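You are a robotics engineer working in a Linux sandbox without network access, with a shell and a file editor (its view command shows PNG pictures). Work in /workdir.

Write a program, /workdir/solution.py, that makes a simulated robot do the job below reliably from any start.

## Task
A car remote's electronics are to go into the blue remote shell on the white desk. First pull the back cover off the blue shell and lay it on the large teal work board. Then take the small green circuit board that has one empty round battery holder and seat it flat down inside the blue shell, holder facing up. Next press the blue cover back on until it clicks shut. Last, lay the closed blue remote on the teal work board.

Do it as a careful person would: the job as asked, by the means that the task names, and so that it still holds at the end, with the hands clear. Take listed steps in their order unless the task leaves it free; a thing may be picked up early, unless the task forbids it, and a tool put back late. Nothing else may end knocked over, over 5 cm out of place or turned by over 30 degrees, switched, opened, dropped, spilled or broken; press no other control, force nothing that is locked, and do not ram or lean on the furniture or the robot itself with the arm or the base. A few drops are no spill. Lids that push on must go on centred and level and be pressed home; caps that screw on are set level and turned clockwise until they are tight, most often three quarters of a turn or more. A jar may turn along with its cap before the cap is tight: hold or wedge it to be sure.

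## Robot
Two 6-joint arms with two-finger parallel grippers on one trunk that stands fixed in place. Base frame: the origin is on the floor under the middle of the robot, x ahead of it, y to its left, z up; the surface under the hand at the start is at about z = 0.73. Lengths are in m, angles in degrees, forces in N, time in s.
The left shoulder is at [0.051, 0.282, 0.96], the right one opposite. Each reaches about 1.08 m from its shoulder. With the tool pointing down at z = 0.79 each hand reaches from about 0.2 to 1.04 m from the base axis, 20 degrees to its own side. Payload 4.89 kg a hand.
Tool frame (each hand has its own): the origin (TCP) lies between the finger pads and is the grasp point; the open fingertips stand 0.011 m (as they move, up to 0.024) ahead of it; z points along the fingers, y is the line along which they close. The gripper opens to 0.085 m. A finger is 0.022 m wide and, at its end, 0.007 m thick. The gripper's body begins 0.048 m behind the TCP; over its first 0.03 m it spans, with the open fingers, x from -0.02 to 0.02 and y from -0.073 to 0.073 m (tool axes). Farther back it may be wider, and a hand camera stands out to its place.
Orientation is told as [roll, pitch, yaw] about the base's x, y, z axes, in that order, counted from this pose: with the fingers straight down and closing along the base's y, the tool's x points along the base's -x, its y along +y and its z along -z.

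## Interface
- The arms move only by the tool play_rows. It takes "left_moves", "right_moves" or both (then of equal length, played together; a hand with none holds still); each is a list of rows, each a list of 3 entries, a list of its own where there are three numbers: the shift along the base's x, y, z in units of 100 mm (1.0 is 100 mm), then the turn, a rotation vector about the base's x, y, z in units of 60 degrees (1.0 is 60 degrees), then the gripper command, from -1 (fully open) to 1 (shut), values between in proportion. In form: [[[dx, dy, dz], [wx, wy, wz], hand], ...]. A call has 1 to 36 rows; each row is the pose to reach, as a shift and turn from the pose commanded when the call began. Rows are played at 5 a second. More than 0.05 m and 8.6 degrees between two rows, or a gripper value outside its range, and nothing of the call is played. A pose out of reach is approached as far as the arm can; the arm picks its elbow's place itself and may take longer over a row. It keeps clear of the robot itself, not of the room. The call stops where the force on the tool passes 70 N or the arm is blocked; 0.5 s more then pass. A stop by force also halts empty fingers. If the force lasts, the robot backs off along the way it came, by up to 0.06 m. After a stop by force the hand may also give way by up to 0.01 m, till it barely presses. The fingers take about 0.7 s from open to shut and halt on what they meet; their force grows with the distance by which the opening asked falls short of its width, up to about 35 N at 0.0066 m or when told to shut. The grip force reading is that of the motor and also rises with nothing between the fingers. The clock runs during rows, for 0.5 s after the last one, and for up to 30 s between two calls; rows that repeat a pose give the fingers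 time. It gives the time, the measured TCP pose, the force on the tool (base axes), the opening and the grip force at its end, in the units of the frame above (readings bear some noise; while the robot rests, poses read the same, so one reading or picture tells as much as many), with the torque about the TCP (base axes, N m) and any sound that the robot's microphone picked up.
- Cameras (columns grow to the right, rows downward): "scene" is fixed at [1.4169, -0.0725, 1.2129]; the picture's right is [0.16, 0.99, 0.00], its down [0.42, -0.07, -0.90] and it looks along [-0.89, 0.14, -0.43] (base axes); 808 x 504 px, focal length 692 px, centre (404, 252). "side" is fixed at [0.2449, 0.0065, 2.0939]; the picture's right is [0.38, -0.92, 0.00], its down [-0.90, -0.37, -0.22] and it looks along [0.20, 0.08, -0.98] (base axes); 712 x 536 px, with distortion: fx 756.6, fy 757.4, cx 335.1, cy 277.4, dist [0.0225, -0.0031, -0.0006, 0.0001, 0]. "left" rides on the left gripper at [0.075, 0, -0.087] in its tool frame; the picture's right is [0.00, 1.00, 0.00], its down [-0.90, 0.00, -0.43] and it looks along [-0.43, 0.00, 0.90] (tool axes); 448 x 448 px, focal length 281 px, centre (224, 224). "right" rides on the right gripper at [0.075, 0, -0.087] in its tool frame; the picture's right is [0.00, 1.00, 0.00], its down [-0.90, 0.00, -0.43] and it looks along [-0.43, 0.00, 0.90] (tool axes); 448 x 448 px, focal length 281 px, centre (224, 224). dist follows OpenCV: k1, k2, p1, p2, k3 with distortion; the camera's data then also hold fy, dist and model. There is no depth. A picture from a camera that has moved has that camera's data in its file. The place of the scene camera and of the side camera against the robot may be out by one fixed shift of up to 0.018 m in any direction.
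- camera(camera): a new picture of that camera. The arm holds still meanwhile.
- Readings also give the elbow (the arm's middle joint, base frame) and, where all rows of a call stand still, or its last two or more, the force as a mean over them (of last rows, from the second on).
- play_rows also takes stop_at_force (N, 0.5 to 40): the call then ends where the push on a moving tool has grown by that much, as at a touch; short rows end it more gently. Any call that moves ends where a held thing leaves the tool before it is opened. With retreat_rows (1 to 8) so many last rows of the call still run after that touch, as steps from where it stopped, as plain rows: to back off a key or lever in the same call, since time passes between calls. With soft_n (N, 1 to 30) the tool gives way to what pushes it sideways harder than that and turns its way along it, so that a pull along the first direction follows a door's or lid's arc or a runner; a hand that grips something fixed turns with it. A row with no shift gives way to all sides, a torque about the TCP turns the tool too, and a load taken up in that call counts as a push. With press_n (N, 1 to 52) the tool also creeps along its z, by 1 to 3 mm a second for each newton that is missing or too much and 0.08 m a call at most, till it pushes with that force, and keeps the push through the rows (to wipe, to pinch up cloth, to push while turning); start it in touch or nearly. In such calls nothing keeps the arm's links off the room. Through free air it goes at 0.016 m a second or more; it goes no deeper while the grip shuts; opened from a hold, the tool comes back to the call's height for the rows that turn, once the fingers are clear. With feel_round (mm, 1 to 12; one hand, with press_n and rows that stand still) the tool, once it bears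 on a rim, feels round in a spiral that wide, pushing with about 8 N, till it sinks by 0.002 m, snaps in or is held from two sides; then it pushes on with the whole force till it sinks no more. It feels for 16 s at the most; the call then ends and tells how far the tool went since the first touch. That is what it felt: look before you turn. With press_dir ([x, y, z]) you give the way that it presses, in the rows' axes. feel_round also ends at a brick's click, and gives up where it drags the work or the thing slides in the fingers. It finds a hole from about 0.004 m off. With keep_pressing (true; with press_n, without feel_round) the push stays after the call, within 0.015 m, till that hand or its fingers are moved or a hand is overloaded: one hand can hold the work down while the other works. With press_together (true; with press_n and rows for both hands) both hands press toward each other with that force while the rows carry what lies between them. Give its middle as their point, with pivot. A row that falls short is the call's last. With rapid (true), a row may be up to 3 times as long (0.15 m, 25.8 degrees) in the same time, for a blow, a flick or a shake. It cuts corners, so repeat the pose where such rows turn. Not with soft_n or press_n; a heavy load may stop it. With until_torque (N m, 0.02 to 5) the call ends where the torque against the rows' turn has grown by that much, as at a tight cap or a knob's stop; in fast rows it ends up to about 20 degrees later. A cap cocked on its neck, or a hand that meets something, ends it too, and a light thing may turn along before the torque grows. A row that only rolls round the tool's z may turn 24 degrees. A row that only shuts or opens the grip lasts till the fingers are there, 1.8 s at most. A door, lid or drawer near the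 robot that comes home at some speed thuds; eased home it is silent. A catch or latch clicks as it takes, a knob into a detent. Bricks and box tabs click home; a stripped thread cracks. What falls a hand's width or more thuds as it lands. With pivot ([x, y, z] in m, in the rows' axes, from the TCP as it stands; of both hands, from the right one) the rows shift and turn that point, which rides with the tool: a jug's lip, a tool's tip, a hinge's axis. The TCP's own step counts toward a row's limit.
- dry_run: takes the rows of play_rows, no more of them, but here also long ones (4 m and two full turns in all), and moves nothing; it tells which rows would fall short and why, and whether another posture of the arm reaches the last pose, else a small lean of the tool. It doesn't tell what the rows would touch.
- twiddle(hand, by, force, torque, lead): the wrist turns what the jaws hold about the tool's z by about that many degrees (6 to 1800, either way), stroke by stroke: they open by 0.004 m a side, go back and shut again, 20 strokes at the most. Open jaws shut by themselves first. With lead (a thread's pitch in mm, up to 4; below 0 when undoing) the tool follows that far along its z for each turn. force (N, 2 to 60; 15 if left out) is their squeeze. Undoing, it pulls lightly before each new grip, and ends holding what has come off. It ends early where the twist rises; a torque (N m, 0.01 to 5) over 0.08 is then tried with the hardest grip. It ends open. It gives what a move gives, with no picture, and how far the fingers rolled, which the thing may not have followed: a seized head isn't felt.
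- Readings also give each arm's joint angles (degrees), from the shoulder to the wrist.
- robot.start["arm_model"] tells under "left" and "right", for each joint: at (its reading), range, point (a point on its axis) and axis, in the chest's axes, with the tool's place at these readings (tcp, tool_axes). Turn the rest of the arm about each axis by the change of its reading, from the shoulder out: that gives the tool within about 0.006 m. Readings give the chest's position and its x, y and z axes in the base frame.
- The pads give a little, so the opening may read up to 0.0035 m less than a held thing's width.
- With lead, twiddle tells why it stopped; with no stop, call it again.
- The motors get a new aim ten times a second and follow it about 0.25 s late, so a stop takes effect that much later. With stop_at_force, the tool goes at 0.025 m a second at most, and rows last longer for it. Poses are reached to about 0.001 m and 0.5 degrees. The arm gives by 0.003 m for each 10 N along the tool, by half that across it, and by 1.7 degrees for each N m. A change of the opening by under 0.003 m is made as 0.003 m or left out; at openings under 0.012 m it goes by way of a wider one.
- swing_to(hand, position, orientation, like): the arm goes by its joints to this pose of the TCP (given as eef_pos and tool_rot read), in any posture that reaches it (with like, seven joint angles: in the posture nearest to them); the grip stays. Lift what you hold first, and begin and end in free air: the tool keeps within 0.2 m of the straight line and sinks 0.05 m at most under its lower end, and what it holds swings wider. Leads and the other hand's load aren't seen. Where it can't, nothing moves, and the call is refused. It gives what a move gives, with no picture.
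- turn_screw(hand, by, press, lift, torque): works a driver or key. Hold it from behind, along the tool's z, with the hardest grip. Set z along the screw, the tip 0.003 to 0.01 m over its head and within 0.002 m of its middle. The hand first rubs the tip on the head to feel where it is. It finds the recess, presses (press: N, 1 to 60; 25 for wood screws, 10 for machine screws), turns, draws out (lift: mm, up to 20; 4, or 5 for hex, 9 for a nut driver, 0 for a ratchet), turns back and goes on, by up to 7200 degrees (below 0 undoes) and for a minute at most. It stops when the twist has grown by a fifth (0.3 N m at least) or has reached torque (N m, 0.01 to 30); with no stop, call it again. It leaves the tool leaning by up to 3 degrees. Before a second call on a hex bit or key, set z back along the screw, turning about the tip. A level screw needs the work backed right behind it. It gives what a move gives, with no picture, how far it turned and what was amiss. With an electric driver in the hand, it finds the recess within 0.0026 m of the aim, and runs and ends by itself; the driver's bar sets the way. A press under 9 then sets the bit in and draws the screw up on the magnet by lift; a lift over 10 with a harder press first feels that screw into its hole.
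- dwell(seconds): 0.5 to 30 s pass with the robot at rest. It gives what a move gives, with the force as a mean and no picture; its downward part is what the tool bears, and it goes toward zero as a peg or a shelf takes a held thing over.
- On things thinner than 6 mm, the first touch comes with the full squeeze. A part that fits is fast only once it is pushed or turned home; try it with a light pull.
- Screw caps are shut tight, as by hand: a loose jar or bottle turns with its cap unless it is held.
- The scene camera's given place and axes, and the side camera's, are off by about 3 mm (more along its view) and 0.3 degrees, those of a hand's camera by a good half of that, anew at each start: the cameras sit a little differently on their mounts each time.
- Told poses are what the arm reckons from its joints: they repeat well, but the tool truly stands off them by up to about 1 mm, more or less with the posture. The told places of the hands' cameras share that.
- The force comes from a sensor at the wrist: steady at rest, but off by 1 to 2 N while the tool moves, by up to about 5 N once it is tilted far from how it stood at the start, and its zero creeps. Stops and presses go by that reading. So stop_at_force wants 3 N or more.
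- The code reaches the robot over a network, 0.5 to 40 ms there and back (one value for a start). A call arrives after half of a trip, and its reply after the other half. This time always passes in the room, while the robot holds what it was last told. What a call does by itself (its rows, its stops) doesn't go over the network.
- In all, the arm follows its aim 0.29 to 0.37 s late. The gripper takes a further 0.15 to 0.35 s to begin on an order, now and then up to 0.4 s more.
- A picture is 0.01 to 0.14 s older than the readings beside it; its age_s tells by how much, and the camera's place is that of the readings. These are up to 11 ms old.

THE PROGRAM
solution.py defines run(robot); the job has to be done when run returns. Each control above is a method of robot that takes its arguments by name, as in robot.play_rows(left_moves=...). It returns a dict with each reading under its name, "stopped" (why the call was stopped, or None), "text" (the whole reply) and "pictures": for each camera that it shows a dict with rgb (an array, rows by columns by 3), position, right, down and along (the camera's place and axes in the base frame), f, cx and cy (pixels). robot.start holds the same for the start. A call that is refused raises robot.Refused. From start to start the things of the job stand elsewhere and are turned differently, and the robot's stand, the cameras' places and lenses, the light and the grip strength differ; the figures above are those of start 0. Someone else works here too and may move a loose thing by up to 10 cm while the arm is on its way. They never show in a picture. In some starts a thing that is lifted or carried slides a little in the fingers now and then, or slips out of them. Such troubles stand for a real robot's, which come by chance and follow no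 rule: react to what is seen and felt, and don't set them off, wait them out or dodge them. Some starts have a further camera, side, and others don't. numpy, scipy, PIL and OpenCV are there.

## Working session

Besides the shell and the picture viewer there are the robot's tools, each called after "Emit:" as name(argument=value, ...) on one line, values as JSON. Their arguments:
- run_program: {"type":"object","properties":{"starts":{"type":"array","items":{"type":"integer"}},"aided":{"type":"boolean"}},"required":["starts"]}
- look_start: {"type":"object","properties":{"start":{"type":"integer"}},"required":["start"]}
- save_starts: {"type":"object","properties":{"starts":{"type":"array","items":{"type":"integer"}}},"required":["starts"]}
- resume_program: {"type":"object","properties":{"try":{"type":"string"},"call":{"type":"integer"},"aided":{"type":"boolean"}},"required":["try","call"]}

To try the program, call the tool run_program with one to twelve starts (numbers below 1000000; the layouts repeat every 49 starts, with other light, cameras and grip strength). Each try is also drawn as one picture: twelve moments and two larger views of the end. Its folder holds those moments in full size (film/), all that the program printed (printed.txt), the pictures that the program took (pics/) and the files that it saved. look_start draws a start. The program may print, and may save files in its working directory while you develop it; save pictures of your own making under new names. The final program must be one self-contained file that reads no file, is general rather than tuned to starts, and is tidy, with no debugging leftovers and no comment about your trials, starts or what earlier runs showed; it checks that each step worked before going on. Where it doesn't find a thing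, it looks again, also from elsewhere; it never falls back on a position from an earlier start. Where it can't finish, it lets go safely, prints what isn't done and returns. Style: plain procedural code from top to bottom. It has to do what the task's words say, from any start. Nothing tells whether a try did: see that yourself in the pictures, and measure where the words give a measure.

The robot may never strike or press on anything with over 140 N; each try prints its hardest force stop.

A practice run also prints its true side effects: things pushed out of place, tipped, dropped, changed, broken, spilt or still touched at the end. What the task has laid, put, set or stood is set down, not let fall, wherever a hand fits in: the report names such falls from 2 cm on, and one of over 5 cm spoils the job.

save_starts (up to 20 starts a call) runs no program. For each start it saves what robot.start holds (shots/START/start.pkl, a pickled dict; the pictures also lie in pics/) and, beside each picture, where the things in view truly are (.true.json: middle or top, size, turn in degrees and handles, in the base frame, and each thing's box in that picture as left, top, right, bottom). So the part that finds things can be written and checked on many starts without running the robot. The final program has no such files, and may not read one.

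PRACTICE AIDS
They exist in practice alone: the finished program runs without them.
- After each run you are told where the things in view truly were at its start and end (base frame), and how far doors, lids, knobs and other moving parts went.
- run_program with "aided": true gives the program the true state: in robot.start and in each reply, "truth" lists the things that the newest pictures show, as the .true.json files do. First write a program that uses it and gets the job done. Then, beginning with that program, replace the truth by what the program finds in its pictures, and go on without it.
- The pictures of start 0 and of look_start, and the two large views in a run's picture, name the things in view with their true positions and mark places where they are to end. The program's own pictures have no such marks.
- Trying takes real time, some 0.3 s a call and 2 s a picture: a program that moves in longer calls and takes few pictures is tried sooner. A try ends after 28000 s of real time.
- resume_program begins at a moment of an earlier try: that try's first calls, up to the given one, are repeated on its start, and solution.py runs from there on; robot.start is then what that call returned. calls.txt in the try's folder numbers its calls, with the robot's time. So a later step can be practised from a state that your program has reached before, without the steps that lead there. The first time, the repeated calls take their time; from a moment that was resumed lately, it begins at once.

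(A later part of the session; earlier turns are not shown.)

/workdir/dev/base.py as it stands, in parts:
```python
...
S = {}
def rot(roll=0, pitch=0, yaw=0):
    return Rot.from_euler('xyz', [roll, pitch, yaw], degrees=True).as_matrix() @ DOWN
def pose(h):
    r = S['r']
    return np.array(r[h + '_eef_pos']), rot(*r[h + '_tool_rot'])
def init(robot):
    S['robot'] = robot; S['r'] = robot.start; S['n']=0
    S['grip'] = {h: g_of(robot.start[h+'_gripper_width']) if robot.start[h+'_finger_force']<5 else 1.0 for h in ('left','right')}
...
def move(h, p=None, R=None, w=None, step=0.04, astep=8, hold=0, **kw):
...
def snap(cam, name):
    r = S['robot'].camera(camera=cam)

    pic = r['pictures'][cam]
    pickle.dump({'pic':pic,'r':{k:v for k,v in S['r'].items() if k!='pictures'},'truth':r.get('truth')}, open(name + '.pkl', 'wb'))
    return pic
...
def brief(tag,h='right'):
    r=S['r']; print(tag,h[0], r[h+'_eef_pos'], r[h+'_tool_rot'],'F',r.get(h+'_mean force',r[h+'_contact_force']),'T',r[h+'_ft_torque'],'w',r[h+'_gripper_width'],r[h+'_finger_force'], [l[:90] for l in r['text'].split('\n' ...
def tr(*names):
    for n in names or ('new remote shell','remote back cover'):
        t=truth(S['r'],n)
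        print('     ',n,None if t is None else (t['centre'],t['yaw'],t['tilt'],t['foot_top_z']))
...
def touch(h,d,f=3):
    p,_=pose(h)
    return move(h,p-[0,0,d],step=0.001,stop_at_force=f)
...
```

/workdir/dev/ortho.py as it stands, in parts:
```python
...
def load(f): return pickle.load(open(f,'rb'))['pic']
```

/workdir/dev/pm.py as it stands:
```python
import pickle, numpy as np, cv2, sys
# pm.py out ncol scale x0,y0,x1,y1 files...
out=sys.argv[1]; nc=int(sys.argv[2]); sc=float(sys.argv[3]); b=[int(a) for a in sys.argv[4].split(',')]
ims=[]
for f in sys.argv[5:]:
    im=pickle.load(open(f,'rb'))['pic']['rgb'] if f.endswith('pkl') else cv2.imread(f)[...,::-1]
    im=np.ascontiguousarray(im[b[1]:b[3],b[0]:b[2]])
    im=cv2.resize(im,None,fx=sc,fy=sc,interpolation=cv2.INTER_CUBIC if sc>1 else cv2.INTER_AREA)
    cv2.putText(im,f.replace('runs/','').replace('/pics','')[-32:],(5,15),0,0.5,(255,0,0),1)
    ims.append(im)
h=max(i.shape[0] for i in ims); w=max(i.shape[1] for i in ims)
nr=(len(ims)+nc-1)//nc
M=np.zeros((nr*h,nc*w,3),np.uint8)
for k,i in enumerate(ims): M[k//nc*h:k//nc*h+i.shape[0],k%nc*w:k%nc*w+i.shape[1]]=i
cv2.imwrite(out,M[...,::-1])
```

```bash
cd /workdir; cat solution.py | tail -80; cat dev/kin.py; ls shots/0 shots/0/pics; nproc; free -g
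```

```text
from scipy.spatial.transform import Rotation as Rot
DOWN = np.diag([-1.0, 1.0, -1.0])
S = {}
def rot(roll=0, pitch=0, yaw=0):
    return Rot.from_euler('xyz', [roll, pitch, yaw], degrees=True).as_matrix() @ DOWN
def pose(h):
    r = S['r']
    return np.array(r[h + '_eef_pos']), rot(*r[h + '_tool_rot'])
def init(robot):
    S['robot'] = robot; S['r'] = robot.start; S['n']=0
    S['grip'] = {h: g_of(robot.start[h+'_gripper_width']) if robot.start[h+'_finger_force']<5 else 1.0 for h in ('left','right')}
def g_of(w): return float(np.clip(1 - 2 * w / 0.085, -1, 1))
def show(tag=''):
    r=S['r']
    print(tag, 't=%.1f'%r['time_s'], 'stopped=',r['stopped'])
    for h in ('left','right'):
        print('   ',h, r[h+'_eef_pos'], r[h+'_tool_rot'], 'F',r[h+'_contact_force'],'T',r[h+'_ft_torque'],'w',r[h+'_gripper_width'],r[h+'_finger_force'])
    for l in r['text'].split('\n'):
        if not l.startswith(('left_','right_','chest','time_s')): print('    |',l)
def move(h, p=None, R=None, w=None, step=0.04, astep=8, hold=0, **kw):
    p0, R0 = pose(h)
    d = np.zeros(3) if p is None else np.array(p) - p0
    rv = np.zeros(3) if R is None else Rot.from_matrix(R @ R0.T).as_rotvec(degrees=True)
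    if w is not None: S['grip'][h] = g_of(w)
    n = int(max(1, np.ceil(np.linalg.norm(d) / step), np.ceil(np.linalg.norm(rv) / astep)))
    assert n + hold <= 36, n
    rows = [[(d * k / n * 10).tolist(), (rv * k / n / 60).tolist(), S['grip'][h]] for k in list(range(1, n + 1)) + [n] * hold]
    S['r'] = S['robot'].play_rows(**{h + '_moves': rows}, **kw)
    return S['r']
def snap(cam, name):
    r = S['robot'].camera(camera=cam)

    pic = r['pictures'][cam]
    pickle.dump({'pic':pic,'r':{k:v for k,v in S['r'].items() if k!='pictures'},'truth':r.get('truth')}, open(name + '.pkl', 'wb'))
    return pic
def truth(r, name):
    for t in r['truth']:
        if t['name']==name: return t
def brief(tag,h='right'):
    r=S['r']; print(tag,h[0], r[h+'_eef_pos'], r[h+'_tool_rot'],'F',r.get(h+'_mean force',r[h+'_contact_force']),'T',r[h+'_ft_torque'],'w',r[h+'_gripper_width'],r[h+'_finger_force'], [l[:90] for l in r['text'].split('\n') if not l.startswith(('left','right','chest','time_s'))])
def tr(*names):
    for n in names or ('new remote shell','remote back cover'):
        t=truth(S['r'],n)
        print('     ',n,None if t is None else (t['centre'],t['yaw'],t['tilt'],t['foot_top_z']))
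def lean(az,t,spin=0):
    # wrist lies toward azimuth az, tilt t from vertical; spin about tool z
    a=np.radians(az)
    return Rot.from_rotvec(np.array([-np.sin(a),np.cos(a),0])*np.radians(t)).as_matrix()@rot(0,0,spin)
def dry(h,p,R):
    p0,R0=pose(h); d=np.array(p)-p0; rv=Rot.from_matrix(R@R0.T).as_rotvec(degrees=True)
    n=12
    return S['robot'].dry_run(**{h+'_moves':[[(d*k/n*10).tolist(),(rv*k/n/60).tolist(),S['grip'][h]] for k in range(1,n+1)]})
def tipoff(w): return np.interp(w,[0,0.02,0.032,0.04,0.05,0.06,0.085],[0.0239,0.0241,0.0233,0.0223,0.0205,0.0187,0.0108])
def touch(h,d,f=3):
    p,_=pose(h)
    return move(h,p-[0,0,d],step=0.001,stop_at_force=f)
PCB="grey remote's circuit board"
def run(robot):
    init(robot); S['grip']['left']=1.0
    L='left'
    for dx,dy in [(0.003,0),(0,0.003),(0.002,0),(0,0.002),(0.0012,0),(0,0.0012),(0,0)]:
        t=truth(S['r'],"blue remote's front shell")['top']
        for i in range(2):
            c=truth(S['r'],"remote back cover")['centre']; p,_=pose(L)
            move(L,[p[0]+t[0]+dx-c[0],p[1]+t[1]+dy-c[1],0.770],rot(0,0,0),hold=2)
        print('=====',dx,dy); tr("remote back cover"); print(t)
        touch(L,0.012); brief('cover touch',L); tr()
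        for f in (20,26,32,38):
            move(L,hold=8,press_n=f); brief('press',L)
            heard='snap' in S['r']['text']
            if heard: break
        tr()
        S['r']=robot.play_rows(left_moves=[[[0,0,0.03*k],[0,0,0],1] for k in range(1,10)]); brief('up',L); tr()
        if heard: break
    move(L,[0.57,0.0,0.93],rot(0,0,-55),hold=2)
    R=lean(-55,100,-55)
    move('right',[0.66,-0.15,0.90],lean(-55,60,-55),w=0.085)
    move('right',[0.60,-0.05,0.84],lean(-55,75,-55),hold=2); snap('right','h0')
    move(L,[0.57,0.0,0.95],rot(0,-50,-55),hold=2); snap('right','h1')
    for t in S['r']['truth']: print(t)
import numpy as np, pickle
from scipy.spatial.transform import Rotation as Rot
import sys; sys.path.insert(0,'/workdir/dev')
from base import rot, lean
st=pickle.load(open('/workdir/shots/0/start.pkl','rb'))
J=[0,1,3,4,5,6]
def fk(h,q):
    m=st['arm_model'][h]; R=np.eye(3); t=np.array([0,0,0.96]); pts=[];axs=[]
    for k,j in enumerate(J):
        p=R@m['point'][j]+t; a=R@m['axis'][j]; pts.append(p); axs.append(a)
        Q=Rot.from_rotvec(a*np.radians(q[k]-m['at'][j])).as_matrix()
        R=Q@R; t=Q@(t-p)+p
    return R@m['tcp']+t, R@np.array(m['tool_axes']).T, np.array(pts), np.array(axs)
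def ik(h,p,R,q):
    q=np.array(q,float)
    for i in range(30):
        p0,R0,pts,axs=fk(h,q)
        e=np.r_[p-p0,Rot.from_matrix(R@R0.T).as_rotvec()]
        if np.abs(e).max()<1e-4: break
        Jm=np.vstack([np.cross(axs,p0-pts).T,axs.T])
        q+=np.degrees(np.linalg.solve(Jm.T@Jm+1e-5*np.eye(6),Jm.T@e)).clip(-15,15)
    return q,np.abs(e).max()
def follow(h,p,R,q=None):
    if q is None: q=np.array(st['arm_model'][h]['at'])[J]
    p0,R0,_,_=fk(h,q); rv=Rot.from_matrix(R@R0.T).as_rotvec()
    for s in np.linspace(0.05,1,20):
        q,e=ik(h,p0+(p-p0)*s,Rot.from_rotvec(rv*s).as_matrix()@R0,q)
    return q,e
if __name__=='__main__':
    np.set_printoptions(precision=3,suppress=True,linewidth=200)
    for c in ([0.53,-0.14],[0.58,-0.09],[0.63,-0.04],[0.63,-0.14],[0.53,-0.04]):
      print(c)
      for az in (60,90,120,135,150):
        for t in (45,60,75):
            R=lean(az,t,az); tip=np.array([*c,0.77])
            q,e=follow('left',tip-0.022*R[:,2]-0.011*R[:,0],R)
            _,_,pts,_=fk('left',q)
            print('  ',az,t,q.round(0),'%.3f'%e,pts[3],pts[4],pts[5])
shots/0:
pics
start.pkl

shots/0/pics:
000_left.json
000_left.png
000_left.true.json
000_right.json
000_right.png
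000_right.true.json
000_scene.json
000_scene.png
000_scene.true.json
000_side.json
000_side.png
000_side.true.json
2
               total        used        free      shared  buff/cache   available
Mem:               3           0           3           0           0           3
Swap:              0           0           0
```

View /workdir/start0/pics/000_scene.png

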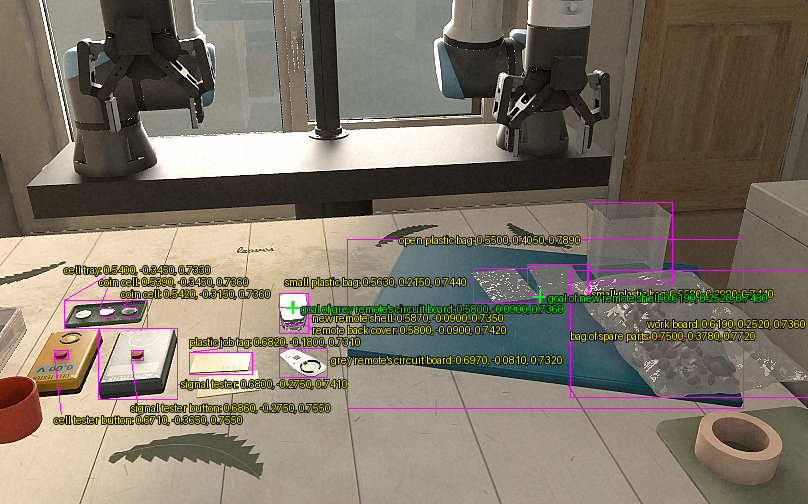

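```bash
cd /workdir; cat dev/mont.py; python3 -c "
import json
for t in json.load(open('shots/0/pics/000_side.true.json')): print(t)
"; ls runs/005_start0 runs/011_start0 runs/012_start0; cat runs/011_start0/printed.txt | cut -c1-260 | head -120
```

```text
import pickle, numpy as np, cv2, sys
cam=sys.argv[1]; ss=[int(a) for a in sys.argv[4:]]; nc=int(sys.argv[2]); sc=float(sys.argv[3])
ims=[]
for s in ss:
    st=pickle.load(open(f'shots/{s}/start.pkl','rb'))
    im=np.array(st['pictures'][cam]['rgb']).astype(np.uint8)
    im=cv2.resize(im,None,fx=sc,fy=sc,interpolation=cv2.INTER_AREA)
    cv2.putText(im,str(s),(5,20),0,0.7,(255,0,0),2)
    ims.append(im)
h=max(i.shape[0] for i in ims); w=max(i.shape[1] for i in ims)
nr=(len(ims)+nc-1)//nc
M=np.zeros((nr*h,nc*w,3),np.uint8)
for k,i in enumerate(ims): M[k//nc*h:k//nc*h+i.shape[0],k%nc*w:k%nc*w+i.shape[1]]=i
cv2.imwrite('dev/m_'+cam+'.png',M[...,::-1])
time_s
things
runs/005_start0:
a0.pkl
a1.pkl
a2.pkl
a3.pkl
b0.pkl
b1.pkl
b2.pkl
b3.pkl
b4.pkl
calls.txt
film
film.png
pics
printed.txt
solution.py

runs/011_start0:
calls.txt
film
film.png
h0.pkl
h1.pkl
h2.pkl
h3.pkl
h4.pkl
h5.pkl
h6.pkl
h7.pkl
h8.pkl
h9.pkl
pics
printed.txt
s0.pkl
solution.py

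runs/012_start0:
calls.txt
film
film.png
h0.pkl
h1.pkl
h2.pkl
h3.pkl
h4.pkl
h5.pkl
h6.pkl
h7.pkl
h8.pkl
pics
printed.txt
solution.py
grip l [0.57, -0.0905, 0.7629] [-0.1, -0.1, 0.1] F [-0.74, 0.47, 0.49] T [-0.04, -0.1, 0.02] w 0.0396 34.8 []
up l [0.5701, -0.0708, 0.8025] [0.1, 0.2, -55.1] F [0.0, 0.36, -0.49] T [0.04, 0.02, 0.02] w 0.0396 34.8 []
      new remote shell ([0.579, -0.084, 0.774], 125.0, 0, [0.769, 0.778])
      remote back cover ([0.576, -0.079, 0.782], 125.0, 0, [0.778, 0.785])
pre r [0.6344, -0.1613, 0.8721] [-0.2, 65.1, -55.3] F [0.95, -1.25, 1.13] T [-0.05, 0.03, -0.05] w 0.0605 0.1 []
[-4.5, 44.9, 0.0, 76.9, 67.8, 45.6, 27.1]
pre r [0.6188, -0.1389, 0.8003] [0.5, 65.0, -54.4] F [1.49, -1.23, -0.13] T [-0.07, 0.04, 0.03] w 0.0605 0.0 []
in r [0.5868, -0.0948, 0.7744] [0.5, 65.0, -54.4] F [0.68, -1.9, 1.2] T [-0.1, 0.0, -0.05] w 0.0605 0.0 []
[1.0, 49.1, 0.0, 87.4, 86.3, 41.3, 31.8]
grip l [0.5703, -0.0707, 0.8021] [0.1, 0.2, -55.0] F [-0.15, 0.07, -0.54] T [-0.01, -0.01, 0.0] w 0.0396 35.3 []
grip r [0.5868, -0.0949, 0.7744] [0.2, 64.8, -54.7] F [1.03, -1.25, 1.45] T [-0.21, -0.04, 0.06] w 0.0392 34.7 []
      new remote shell ([0.58, -0.084, 0.774], 125.0, 0, [0.769, 0.778])
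      remote back cover ([0.576, -0.079, 0.781], 125.0, 0, [0.778, 0.785])
pull l [0.5698, -0.07, 0.8221] [0.1, 0.2, -55.0] F [-0.5, 0.6, 0.2] T [-0.1, -0.06, 0.0] w 0.0396 35.2 ['heard: pop']
pull r [0.5864, -0.0951, 0.7744] [-0.4, 64.9, -55.3] F [1.2, -1.0, 0.5] T [-0.1, 0.06, 0.06] w 0.0392 34.6 ['heard: pop']
      new remote shell ([0.579, -0.084, 0.774], 125.0, 0, [0.769, 0.778])
      remote back cover ([0.575, -0.078, 0.801], 125.0, 0, [0.797, 0.805])
cover down l [0.5698, 0.0896, 0.766] [0.2, 0.0, -0.4] F [0.1, 0.7, 0.2] T [-0.09, 0.0, 0.01] w 0.0396 34.5 ['stopped in row 23 (left hand): the force on the tool changed by as much as was asked; the ']
      new remote shell ([0.579, -0.084, 0.774], 125.0, 0, [0.769, 0.778])
      remote back cover ([0.579, 0.09, 0.746], 180.0, 0, [0.742, 0.749])
      new remote shell ([0.579, -0.084, 0.774], 125.0, 0, [0.769, 0.778])
      remote back cover ([0.579, 0.09, 0.745], 180.0, 0, [0.742, 0.749])
take l [0.5636, -0.0613, 0.7937] [-0.3, 0.2, -54.7] F [-1.2, -0.34, 1.11] T [-0.13, 0.12, 0.07] w 0.0392 34.8 []
take r [0.5866, -0.0949, 0.7743] [0.1, 64.9, -55.0] F [2.56, -0.96, -0.34] T [0.07, -0.02, -0.07] w 0.0392 35.0 []
      new remote shell ([0.579, -0.084, 0.773], 125.0, 0, [0.769, 0.778])
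      remote back cover ([0.579, 0.09, 0.745], 180.0, 0, [0.742, 0.749])
      new remote shell ([0.58, -0.084, 0.773], 125.0, 1, [0.768, 0.778])
      remote back cover ([0.579, 0.09, 0.745], 180.0, 0, [0.742, 0.749])
shell down l [0.5588, -0.0895, 0.755] [-0.1, -0.2, -0.1] F [-0.4, 0.8, 1.7] T [-0.06, -0.04, 0.03] w 0.0392 35.1 ['stopped in row 15 (left hand): the force on the tool changed by as much as was asked; the ']
      new remote shell ([0.587, -0.089, 0.735], 179.0, 0, [0.73, 0.739])
      remote back cover ([0.579, 0.09, 0.745], 180.0, 0, [0.742, 0.749])
      new remote shell ([0.587, -0.089, 0.735], 179.0, 0, [0.73, 0.739])
      remote back cover ([0.579, 0.09, 0.745], 180.0, 0, [0.742, 0.749])
table r [0.7038, -0.0767, 0.7517] [0.0, 0.0, 36.8] F [-0.1, 0.7, 1.0] T [-0.12, 0.02, 0.03] w 0.0439 0.1 ['stopped in row 14 (right hand): the force on the tool changed by as much as was asked; the']
pcb grip r [0.7038, -0.076, 0.755] [0.0, -0.2, 36.8] F [0.12, -0.05, 3.23] T [0.0, -0.08, -0.01] w 0.0248 35.0 []
      grey remote's circuit board ([0.697, -0.081, 0.732], 36.0, 0, [0.73, 0.734])
pcb lift r [0.7034, -0.077, 0.77] [0.0, -0.1, 36.8] F [0.33, 1.1, -0.62] T [-0.2, 0.04, 0.0] w 0.0248 34.9 []
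      grey remote's circuit board ([0.697, -0.082, 0.747], 36.0, 0, [0.745, 0.749])
```

```bash
cd /workdir; python3 dev/pm.py dev/v.png 3 1 0,0,448,448 runs/005_start0/*.pkl; python3 dev/pm.py dev/v2.png 4 0.9 0,0,448,448 runs/011_start0/h*.pkl; python3 - <<E
import json
d=json.load(open('shots/0/pics/000_side.true.json'))
for t in d['things']: print(t)
E
sed -n '/^def run/,$p' runs/011_start0/solution.py; sed -n '/^def run/,$p' runs/012_start0/solution.py
```

```text
{'name': 'new remote shell', 'centre': [0.587, -0.09, 0.735], 'size': [0.09, 0.04, 0.008], 'yaw': -180.0, 'tilt': 0, 'foot_top_z': [0.73, 0.739], 'box': [437, 273, 466, 319]}
{'name': 'work board', 'centre': [0.619, 0.252, 0.736], 'size': [0.46, 0.35, 0.012], 'yaw': -112.0, 'tilt': 0, 'foot_top_z': [0.73, 0.742], 'box': [137, 70, 442, 363]}
{'name': "grey remote's circuit board", 'centre': [0.697, -0.081, 0.732], 'size': [0.068, 0.032, 0.004], 'yaw': 37.0, 'tilt': 0, 'foot_top_z': [0.73, 0.734], 'box': [457, 222, 480, 259]}
{'name': "blue remote's front shell", 'top': [0.58, -0.09, 0.736], 'size': [0.071, 0.034], 'yaw': -180.0}
{'name': 'small plastic bag', 'centre': [0.563, 0.215, 0.744], 'corners': [[0.513, 0.247, 0.743], [0.518, 0.177, 0.743], [0.617, 0.184, 0.746], [0.612, 0.253, 0.745]], 'top_z': 0.747, 'box': [269, 216, 320, 274]}
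{'name': 'small plastic bag', 'centre': [0.558, 0.298, 0.744], 'corners': [[0.507, 0.267, 0.743], [0.607, 0.259, 0.746], [0.613, 0.328, 0.745], [0.513, 0.337, 0.743]], 'top_z': 0.747, 'box': [224, 201, 280, 257]}
{'name': 'open plastic bag', 'centre': [0.55, 0.405, 0.789], 'corners': [[0.526, 0.45, 0.843], [0.524, 0.36, 0.843], [0.574, 0.36, 0.743], [0.576, 0.45, 0.843]], 'top_z': 0.843, 'box': [157, 194, 184, 223]}
{'name': 'bag of spare parts', 'centre': [0.75, 0.378, 0.772], 'corners': [[0.618, 0.472, 0.772], [0.617, 0.285, 0.77], [0.883, 0.283, 0.771], [0.884, 0.47, 0.773]], 'top_z': 0.807, 'box': [191, 43, 323, 196]}
{'name': 'signal tester button', 'centre': [0.686, -0.275, 0.755], 'moves': 'slides', 'axis': [0.0, 0.0, -1.0], 'now': -0.0, 'shut_open': [0.0, 0.002]}
{'name': 'coin cell', 'centre': [0.542, -0.315, 0.736], 'size': [0.02, 0.02, 0.003], 'yaw': -90.0, 'tilt': 0, 'foot_top_z': [0.734, 0.737], 'box': [557, 359, 568, 371]}
{'name': 'signal tester', 'centre': [0.68, -0.275, 0.741], 'size': [0.07, 0.115, 0.022], 'yaw': -90.0, 'tilt': 0, 'foot_top_z': [0.73, 0.752], 'box': [537, 251, 584, 323]}
{'name': 'coin cell', 'centre': [0.539, -0.345, 0.736], 'size': [0.02, 0.02, 0.003], 'yaw': -90.0, 'tilt': 0, 'foot_top_z': [0.734, 0.737], 'box': [573, 367, 580, 378]}
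{'name': 'cell tester button', 'centre': [0.671, -0.365, 0.755], 'moves': 'slides', 'axis': [0.0, 0.0, -1.0], 'now': -0.0, 'shut_open': [0.0, 0.002]}
{'name': 'cell tray', 'centre': [0.54, -0.345, 0.733], 'size': [0.1, 0.055, 0.007], 'yaw': 90.0, 'tilt': 0, 'foot_top_z': [0.73, 0.737], 'box': [547, 348, 601, 396]}
{'name': 'plastic job tag', 'centre': [0.682, -0.18, 0.731], 'size': [0.07, 0.04, 0.002], 'yaw': -94.0, 'tilt': 0, 'foot_top_z': [0.73, 0.732], 'box': [496, 250, 538, 284]}
{'name': 'remote back cover', 'centre': [0.58, -0.09, 0.742], 'size': [0.076, 0.04, 0.007], 'yaw': -180.0, 'tilt': 0, 'foot_top_z': [0.739, 0.746], 'box': [437, 277, 467, 318]}
def run(robot):
    init(robot)
    az=-55; u=np.array([np.cos(np.radians(az)),np.sin(np.radians(az)),0])
    L='left'; Rr='right'
    move(Rr,[0.62,-0.33,0.95],rot())
    move(L,[0.570,-0.09,0.83],rot(),w=0.055,hold=2)
    move(L,[0.570,-0.09,0.7625],rot(),w=0.055,step=0.01,hold=2)
    move(L,w=0.0,hold=6);brief('grip',L)
    M=np.array([0.57,-0.07,0.8025])
    move(L,[0.57,-0.09,0.8025],step=0.01)
    move(L,M,rot(0,0,az),hold=2); brief('up',L); tr()
    R=lean(az,65,az)
    corner=0.0223*R[:,2]+0.011*R[:,0]
    c=np.array([M[0],M[1],0.770+0.005])+u*0.005
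    move(Rr,c-corner-0.09*R[:,2]+[0,0,0.06],R,w=0.06,hold=2); brief('pre'); print(S['r']['right_joint angles'])
    move(Rr,c-corner-0.06*R[:,2],R,w=0.06,hold=2); brief('pre')
    snap(Rr,'h0')
    move(Rr,c-corner,R,step=0.01,hold=2); brief('in');print(S['r']['right_joint angles'])
    move(Rr,w=0.0,hold=6);brief('grip',L);brief('grip'); tr()
    move(L,M+[0,0,0.02],step=0.001); brief('pull',L); brief('pull'); tr()
    move(L,M+[0,0.08,0.015],step=0.02)
    snap(Rr,'h1')
    B=np.array([0.57,0.09,0.785])
    move(L,B+[0,0,0.02],rot(),step=0.02)
    move(L,B,hold=2); snap(L,'h2')
    touch(L,0.03); brief('cover down',L); tr()
    move(L,w=0.055,hold=4)
    move(L,B+[0,0,0.02],hold=2); snap(L,'h3'); tr()
    H=M-u*0.011
    move(L,H+[0,0,0.03],rot(0,0,az),hold=2); snap(L,'h4')
    move(L,H+[0,0,-0.009],step=0.01,hold=2); snap(L,'h5')
    move(L,w=0,hold=6); brief('take',L); brief('take'); tr()
    move(Rr,w=0.06,hold=4); tr()
    move(Rr,c-corner-0.08*R[:,2],R,step=0.02)
    move(Rr,[0.66,-0.28,0.92],rot())
    move(L,[0.559,-0.09,0.765],rot(),step=0.02,hold=2); snap(L,'h6')
    touch(L,0.02); brief('shell down',L); tr()
    move(L,w=0.055,hold=4)
    move(L,[0.58,-0.09,0.785],hold=2); snap(L,'h7'); tr()
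    move(L,[0.57,0.15,0.92])
    move(Rr,[0.697,-0.081,0.82],rot(0,0,37),w=0.044,hold=2)
    g=np.array([0.697,-0.081])+0.008*np.array([np.cos(np.radians(37)),np.sin(np.radians(37))])
    move(Rr,[*g,0.762],hold=2); snap(Rr,'h8')
    touch(Rr,0.02); brief('table')
    p,_=pose(Rr)
    move(Rr,p+[0,0,0.0012],hold=2)
    move(Rr,w=0,hold=6); brief('pcb grip'); tr(PCB)
    move(Rr,p+[0,0,0.02],step=0.005,hold=2); brief('pcb lift'); tr(PCB); snap(Rr,'h9'); snap('scene','s0')
def run(robot):
    init(robot); S['grip']['right']=1.0
    L='left'; Rr='right'
    move(Rr,[0.65,-0.085,0.785],rot(0,0,110))
    move(Rr,[0.572,-0.089,0.785],rot(0,0,179.8),hold=2); brief('over'); tr(PCB,'new remote shell'); snap(Rr,'h0')
    move(Rr,[0.572,-0.089,0.768],hold=2); brief('over'); tr(PCB,'new remote shell'); snap(Rr,'h1')
    touch(Rr,0.012); brief('rim');  tr(PCB,'new remote shell'); snap(Rr,'h2')
    move(Rr,w=0.033,hold=4); brief('open');  tr(PCB,'new remote shell'); snap(Rr,'h3')
    move(Rr,[0.58,-0.089,0.785],hold=2); snap(Rr,'h4')
    move(Rr,[0.585,-0.089,0.77],w=0,hold=4)
    touch(Rr,0.018,5); brief('pcb top');  tr(PCB,'new remote shell')
    move(Rr,hold=6,press_n=15); brief('pcb press');  tr(PCB,'new remote shell')
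    move(Rr,[0.585,-0.089,0.80],w=0.06)
    move(Rr,[0.6,-0.3,0.92],rot(0,0,90))
    move(L,[0.569,0.09,0.80],rot(),w=0.055,hold=2)
    move(L,[0.569,0.09,0.766],rot(),step=0.01,hold=2)
    move(L,w=0,hold=5); brief('cover',L); tr()
    move(L,[0.569,0.09,0.785],step=0.01)
    move(L,[0.57,-0.089,0.785],rot(0,0,-1),step=0.02,hold=2); snap(L,'h5'); tr()
    move(L,[0.57,-0.089,0.770],hold=2); snap(L,'h6'); tr()
    touch(L,0.012); brief('cover touch',L); tr(); snap(L,'h7')
    for f in (8,14,20,26,32,40,48):
        move(L,hold=6,press_n=f); brief('press %d'%f,L); tr()
        if 'heard' in S['r']['text']: break
    snap(L,'h8')
    move(L,[0.57,-0.089,0.78],step=0.005,hold=2); brief('lift',L); tr(PCB,'new remote shell','remote back cover')
```

View /workdir/dev/v.png

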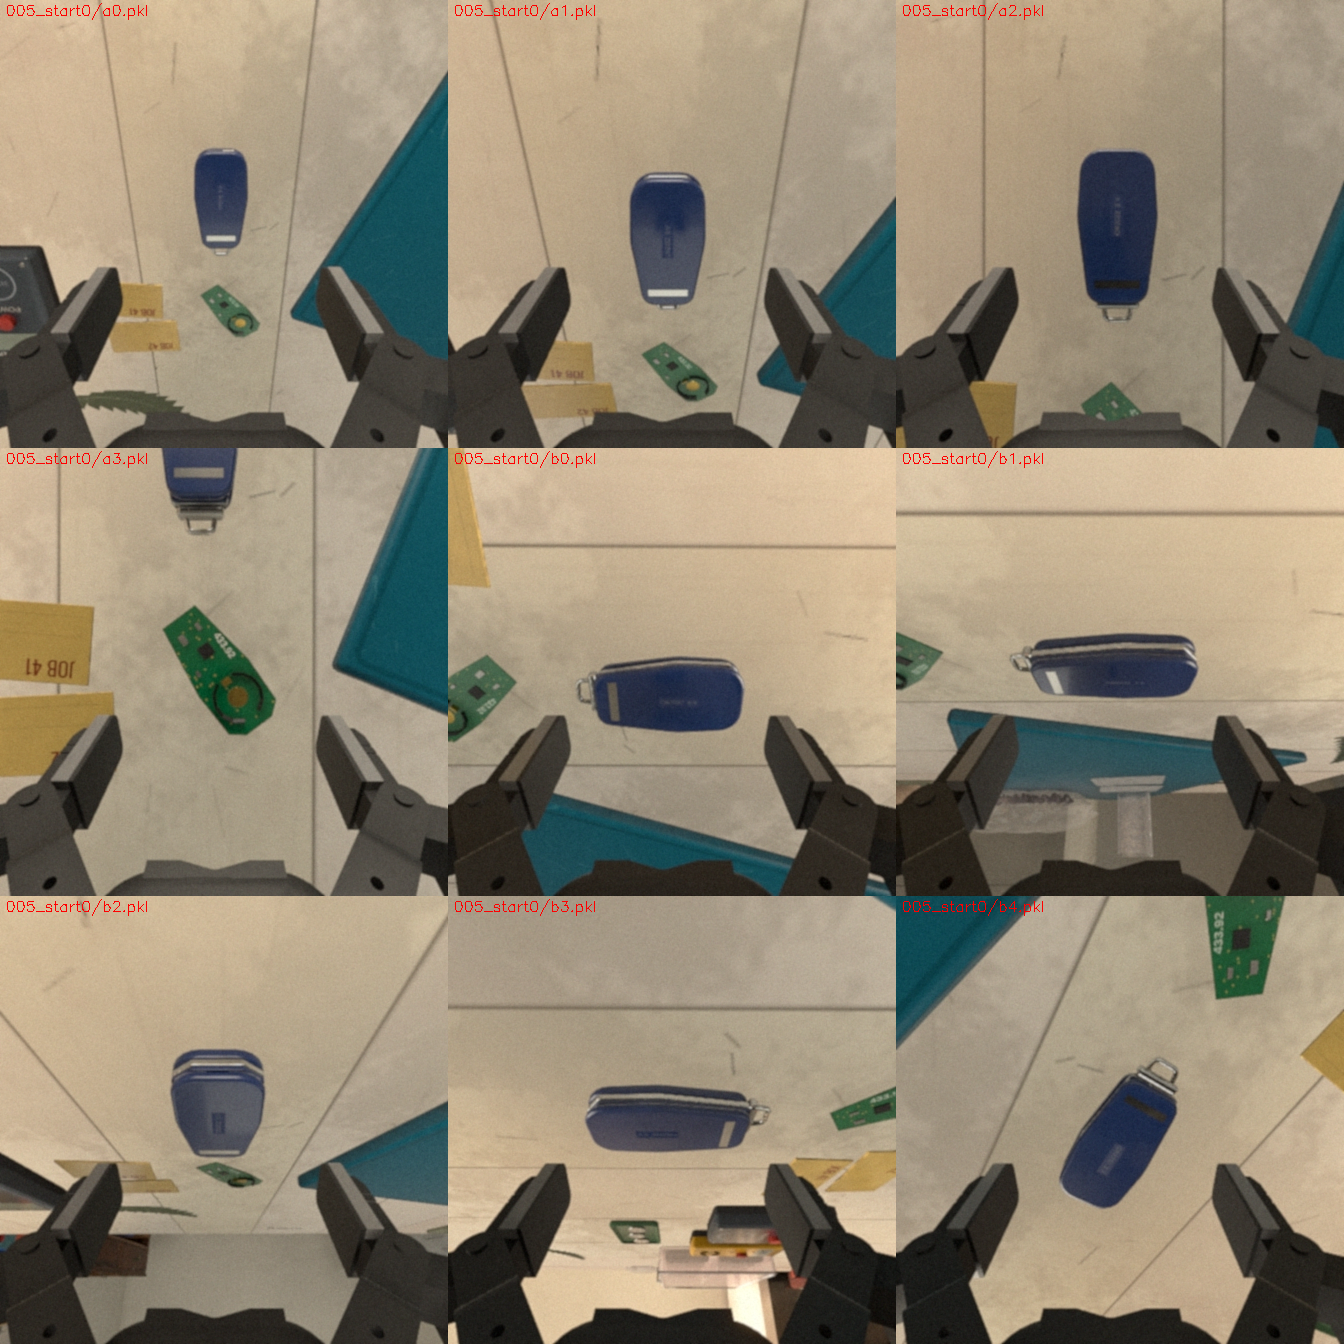

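View /workdir/dev/v2.png

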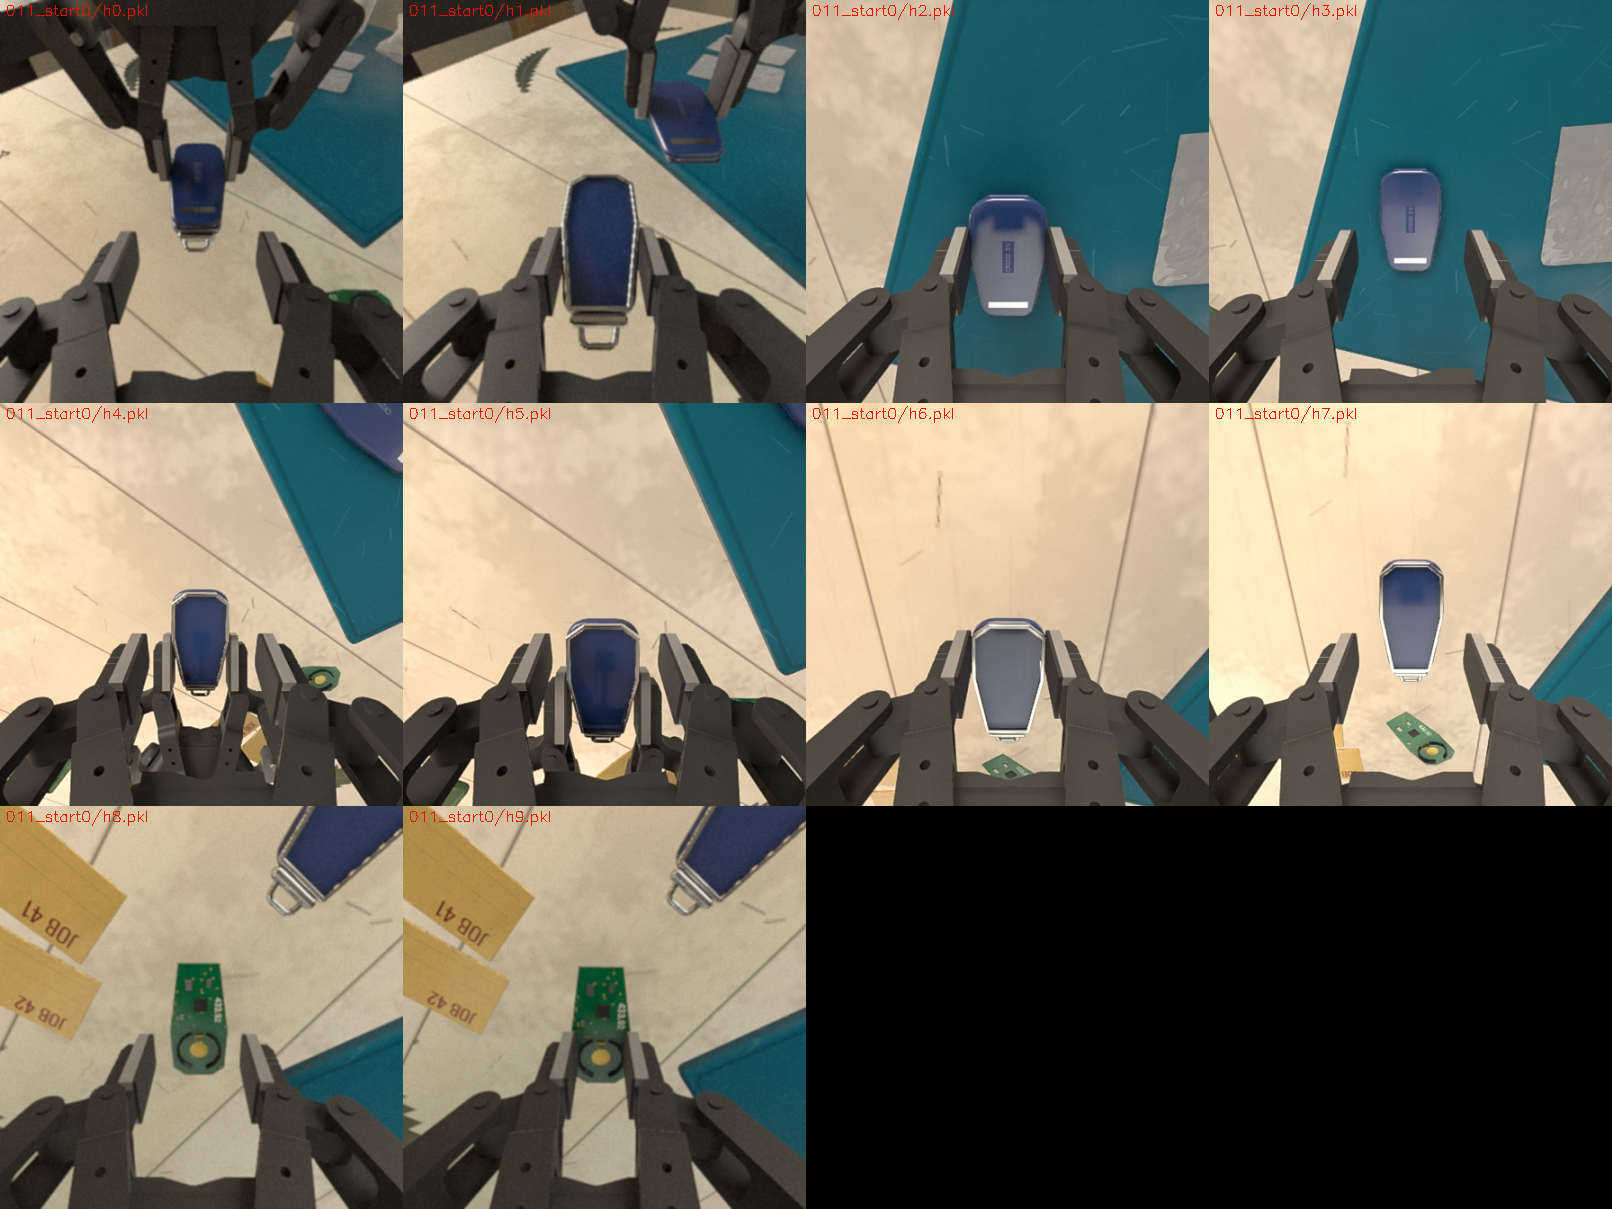

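```bash
cd /workdir; python3 - <<'E'
import pickle, json, numpy as np, sys
sys.path.insert(0,'dev')
from base import rot
np.set_printoptions(precision=4,suppress=True,linewidth=200)
for s in range(0,49,3):
    st=pickle.load(open(f'shots/{s}/start.pkl','rb'))
    out=[]
    for h in ('left','right'):
        p=st['pictures'][h]; R=rot(*st[h+'_tool_rot']); t=np.array(st[h+'_eef_pos'])
        out+= [R.T@(p['position']-t), (R.T@p['along']).round(3), round(p['f'],1),p['cx'],p['cy'],p['rgb'].shape[:2],'dist' in p]
    zs=set()
    for c in st['pictures']:
        for t in json.load(open(f'shots/{s}/pics/000_{c}.true.json'))['things']:
            if t['name'] in('new remote shell','work board'): zs.add((t['name'][:3],*t['foot_top_z']))
    print(s,*out[:7],out[9],sorted(zs),st['chest position'],st['left_eef_pos'],st['right_eef_pos'])
print(st.keys()); print(st['pictures']['left'].keys()); print(st['arm_model'])
E
cat runs/012_start0/calls.txt | tail -25 | cut -c1-200
cat dev/base.py > solution.py; cat >> solution.py <<'E'
def run(robot):
    init(robot); S['grip']['left']=1.0
    L='left'
    touch(L,0.012); brief('cover touch',L); tr()
    move(L,w=0.055,hold=4); brief('open',L); tr()
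    p,_=pose(L)
    move(L,p+[0,0,0.03],hold=2); snap(L,'h0'); tr()
    move(L,[0.58,-0.089,0.778],w=0,hold=4)
    touch(L,0.015); brief('top touch',L); tr()
    for f in (8,12,16,20,24,28,32,38):
        move(L,hold=6,press_n=f,keep_pressing=True); brief('press %d'%f,L); tr()
        if 'snap' in S['r']['text']: break
    for t in S['r']['truth']: print(t)
E
```

```text
0 [ 0.0754 -0.0007 -0.0873] [-0.429 -0.     0.903] 281.2 224.0 224.0 (448, 448) False 281.2 [('new', 0.73, 0.739), ('wor', 0.73, 0.742)] [-0.0001, 0.0001, 0.96] [0.5901, 0.2527, 0.9599] [0.5788, -0.2331, 1.0107]
3 [ 0.0761  0.0005 -0.0872] [-0.433  0.002  0.902] 281.2 224.0 224.0 (448, 448) False 281.2 [('new', 0.73, 0.739), ('wor', 0.73, 0.742)] [0.0, 0.0, 0.96] [0.6916, 0.2799, 1.0209] [0.542, -0.1425, 1.0264]
6 [ 0.076   0.0002 -0.0874] [-0.431 -0.     0.902] 281.2 224.0 224.0 (448, 448) False 281.2 [('new', 0.73, 0.739), ('wor', 0.73, 0.742)] [0.0, 0.0001, 0.96] [0.6185, 0.239, 0.9911] [0.5738, -0.29, 1.0168]
9 [ 0.0755 -0.0006 -0.0872] [-0.43   0.     0.903] 281.2 224.0 224.0 (448, 448) False 281.2 [('new', 0.73, 0.739), ('wor', 0.73, 0.742)] [0.0002, -0.0, 0.9601] [0.6647, 0.3567, 1.0432] [0.6951, -0.2396, 0.9836]
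12 [ 0.0761 -0.0002 -0.0875] [-0.429  0.     0.903] 281.2 224.0 224.0 (448, 448) False 281.2 [('new', 0.73, 0.739), ('wor', 0.73, 0.742)] [0.0, 0.0001, 0.9599] [0.5388, 0.1576, 1.0475] [0.6003, -0.4195, 0.9655]
15 [ 0.0744 -0.0005 -0.0873] [-0.43  -0.     0.902] 281.2 224.0 224.0 (448, 448) False 281.2 [('new', 0.73, 0.739), ('wor', 0.73, 0.742)] [0.0001, 0.0, 0.96] [0.5493, 0.1117, 1.0161] [0.6665, -0.3084, 0.951]
18 [ 0.0744  0.0005 -0.0871] [-0.429  0.     0.903] 281.2 224.0 224.0 (448, 448) False 281.2 [('new', 0.73, 0.739), ('wor', 0.73, 0.742)] [-0.0, -0.0001, 0.9601] [0.6648, 0.152, 0.9951] [0.6698, -0.3566, 1.0226]
21 [ 0.0748  0.0006 -0.0874] [-0.431 -0.     0.903] 281.2 224.0 224.0 (448, 448) False 281.2 [('new', 0.73, 0.739), ('wor', 0.73, 0.742)] [-0.0, -0.0, 0.96] [0.6047, 0.0888, 1.0297] [0.5323, -0.2796, 1.0239]
24 [ 0.076   0.0005 -0.0876] [-0.431  0.001  0.902] 281.2 224.0 224.0 (448, 448) False 281.2 [('new', 0.73, 0.739), ('wor', 0.73, 0.742)] [-0.0001, -0.0001, 0.9599] [0.5397, 0.1532, 1.0112] [0.5263, -0.3353, 1.0495]
27 [ 0.0742  0.0002 -0.0874] [-0.432  0.     0.902] 281.2 224.0 224.0 (448, 448) False 281.2 [('new', 0.73, 0.739), ('wor', 0.73, 0.742)] [-0.0002, -0.0002, 0.9601] [0.5375, 0.2517, 1.0072] [0.6704, -0.3555, 0.9622]
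30 [ 0.0741 -0.0004 -0.0873] [-0.429 -0.001  0.903] 281.2 224.0 224.0 (448, 448) False 281.2 [('new', 0.73, 0.739), ('wor', 0.73, 0.742)] [-0.0, -0.0001, 0.96] [0.5423, 0.1411, 1.0514] [0.7119, -0.3575, 1.0314]
33 [ 0.0751 -0.0007 -0.0872] [-0.432 -0.     0.902] 281.2 224.0 224.0 (448, 448) False 281.2 [('new', 0.73, 0.739), ('wor', 0.73, 0.742)] [0.0001, 0.0, 0.9599] [0.5416, 0.1451, 1.0015] [0.5159, -0.2204, 1.0327]
36 [ 0.0745  0.0002 -0.0872] [-0.431 -0.001  0.902] 281.2 224.0 224.0 (448, 448) False 281.2 [('new', 0.73, 0.739), ('wor', 0.73, 0.742)] [-0.0, -0.0001, 0.9601] [0.5476, 0.1211, 1.0233] [0.6232, -0.3686, 1.0033]
39 [ 0.0756  0.0007 -0.0876] [-0.432 -0.001  0.902] 281.2 224.0 224.0 (448, 448) False 281.2 [('new', 0.73, 0.739), ('wor', 0.73, 0.742)] [0.0001, 0.0, 0.9598] [0.5288, 0.1854, 1.031] [0.5587, -0.2339, 1.0499]
42 [ 0.0746  0.0003 -0.0872] [-0.431 -0.     0.902] 281.2 224.0 224.0 (448, 448) False 281.2 [('new', 0.73, 0.739), ('wor', 0.73, 0.742)] [0.0, 0.0, 0.9598] [0.6356, 0.2893, 1.045] [0.5587, -0.2778, 0.9671]
45 [ 0.0749  0.0007 -0.0874] [-0.43  -0.     0.903] 281.2 224.0 224.0 (448, 448) False 281.2 [('new', 0.73, 0.739), ('wor', 0.73, 0.742)] [-0.0001, 0.0001, 0.96] [0.6274, 0.165, 1.0539] [0.5604, -0.281, 0.966]
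48 [ 0.0754 -0.0008 -0.0874] [-0.431 -0.     0.903] 281.2 224.0 224.0 (448, 448) False 281.2 [('new', 0.73, 0.739), ('wor', 0.73, 0.742)] [-0.0001, 0.0, 0.9599] [0.6209, 0.1838, 0.9476] [0.5435, -0.3193, 0.9618]
dict_keys(['stopped', 'text', 'time_s', 'left_eef_pos', 'left_tool_rot', 'left_contact_force', 'left_ft_torque', 'left_gripper_width', 'left_finger_force', 'left_joint angles', 'left_elbow', 'right_eef_pos', 'right_tool_rot', 'right_contact_force', 'right_ft_torque', 'right_gripper_width', 'right_finger_force', 'right_joint angles', 'right_elbow', 'chest position', 'chest axes', 'pictures', 'arm_model'])
dict_keys(['position', 'right', 'down', 'along', 'f', 'cx', 'cy', 'age_s', 'rgb'])
{'left': {'at': [10.15, 19.39, 0.0, 96.51, 115.92, 89.99, 10.2], 'range': [[-170.0, 170.0], [-95.0, 112.0], [0.0, 0.0], [2.0, 164.0], [-66.0, 273.0], [-170.0, 170.0], [-175.0, 175.0]], 'point': [[0.06, 0.42, 0.0], [0.0357, 0.2842, 0.0], [0.0357, 0.2842, 0.0], [0.1977, 0.3882, 0.4009], [0.5448, 0.3261, 0.2296], [0.5224, 0.2011, 0.2296], [0.6209, 0.1835, 0.1297]], 'axis': [[0.0, 0.0, -1.0], [0.1761, 0.9844, 0.0], [0.0, 0.0, 0.0], [0.1761, 0.9844, 0.0], [-0.1761, -0.9844, 0.0], [0.9844, -0.1761, 0.0003], [-0.0003, 0.0003, 1.0]], 'slides': [False, False, False, False, False, False, False], 'tcp': [0.6209, 0.1834, -0.0124], 'tool_axes': [[-1.0, -0.001, -0.0003], [-0.001, 1.0, -0.0003], [0.0003, -0.0003, -1.0]]}, 'right': {'at': [-4.0, 3.69, 0.0, 113.68, 117.35, 89.99, -4.02], 'range': [[-170.0, 170.0], [-95.0, 112.0], [0.0, 0.0], [2.0, 164.0], [-66.0, 273.0], [-170.0, 170.0], [-175.0, 175.0]], 'point': [[0.06, -0.42, 0.0], [0.0696, -0.2823, 0.0], [0.0696, -0.2823, 0.0], [0.0878, -0.4149, 0.4241], [0.4351, -0.4392, 0.2439], [0.4439, -0.3125, 0.2439], [0.5436, -0.3195, 0.1439]], 'axis': [[0.0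, 0.0, 1.0], [0.0698, 0.9976, 0.0], [0.0, 0.0, 0.0], [0.0698, 0.9976, 0.0], [-0.0698, -0.9976, 0.0], [-0.9976, 0.0698, 0.0004], [-0.0003, 0.0003, -1.0]], 'slides': [False, False, False, False, False, False, False], 'tcp': [0.5436, -0.3195, 0.0018], 'tool_axes': [[-1.0, -0.0004, 0.0003], [-0.0004, 1.0, 0.0003], [-0.0003, 0.0003, -1.0]]}}
53 87.9 s camera
54 89.1 s play_rows
55 89.1 s camera
56 90.7 s play_rows
57 93.5 s play_rows
58 95.5 s play_rows
59 96.9 s play_rows
60 100.0 s play_rows
61 101.8 s play_rows
62 103.6 s play_rows
63 105.7 s play_rows
64 106.7 s play_rows
65 109.5 s play_rows
66 109.5 s camera
67 110.7 s play_rows
68 110.7 s camera
69 113.1 s play_rows
70 113.1 s camera
71 115.1 s play_rows
72 117.1 s play_rows
73 119.1 s play_rows
74 121.1 s play_rows
75 123.0 s play_rows
76 123.0 s camera
77 124.8 s play_rows
```

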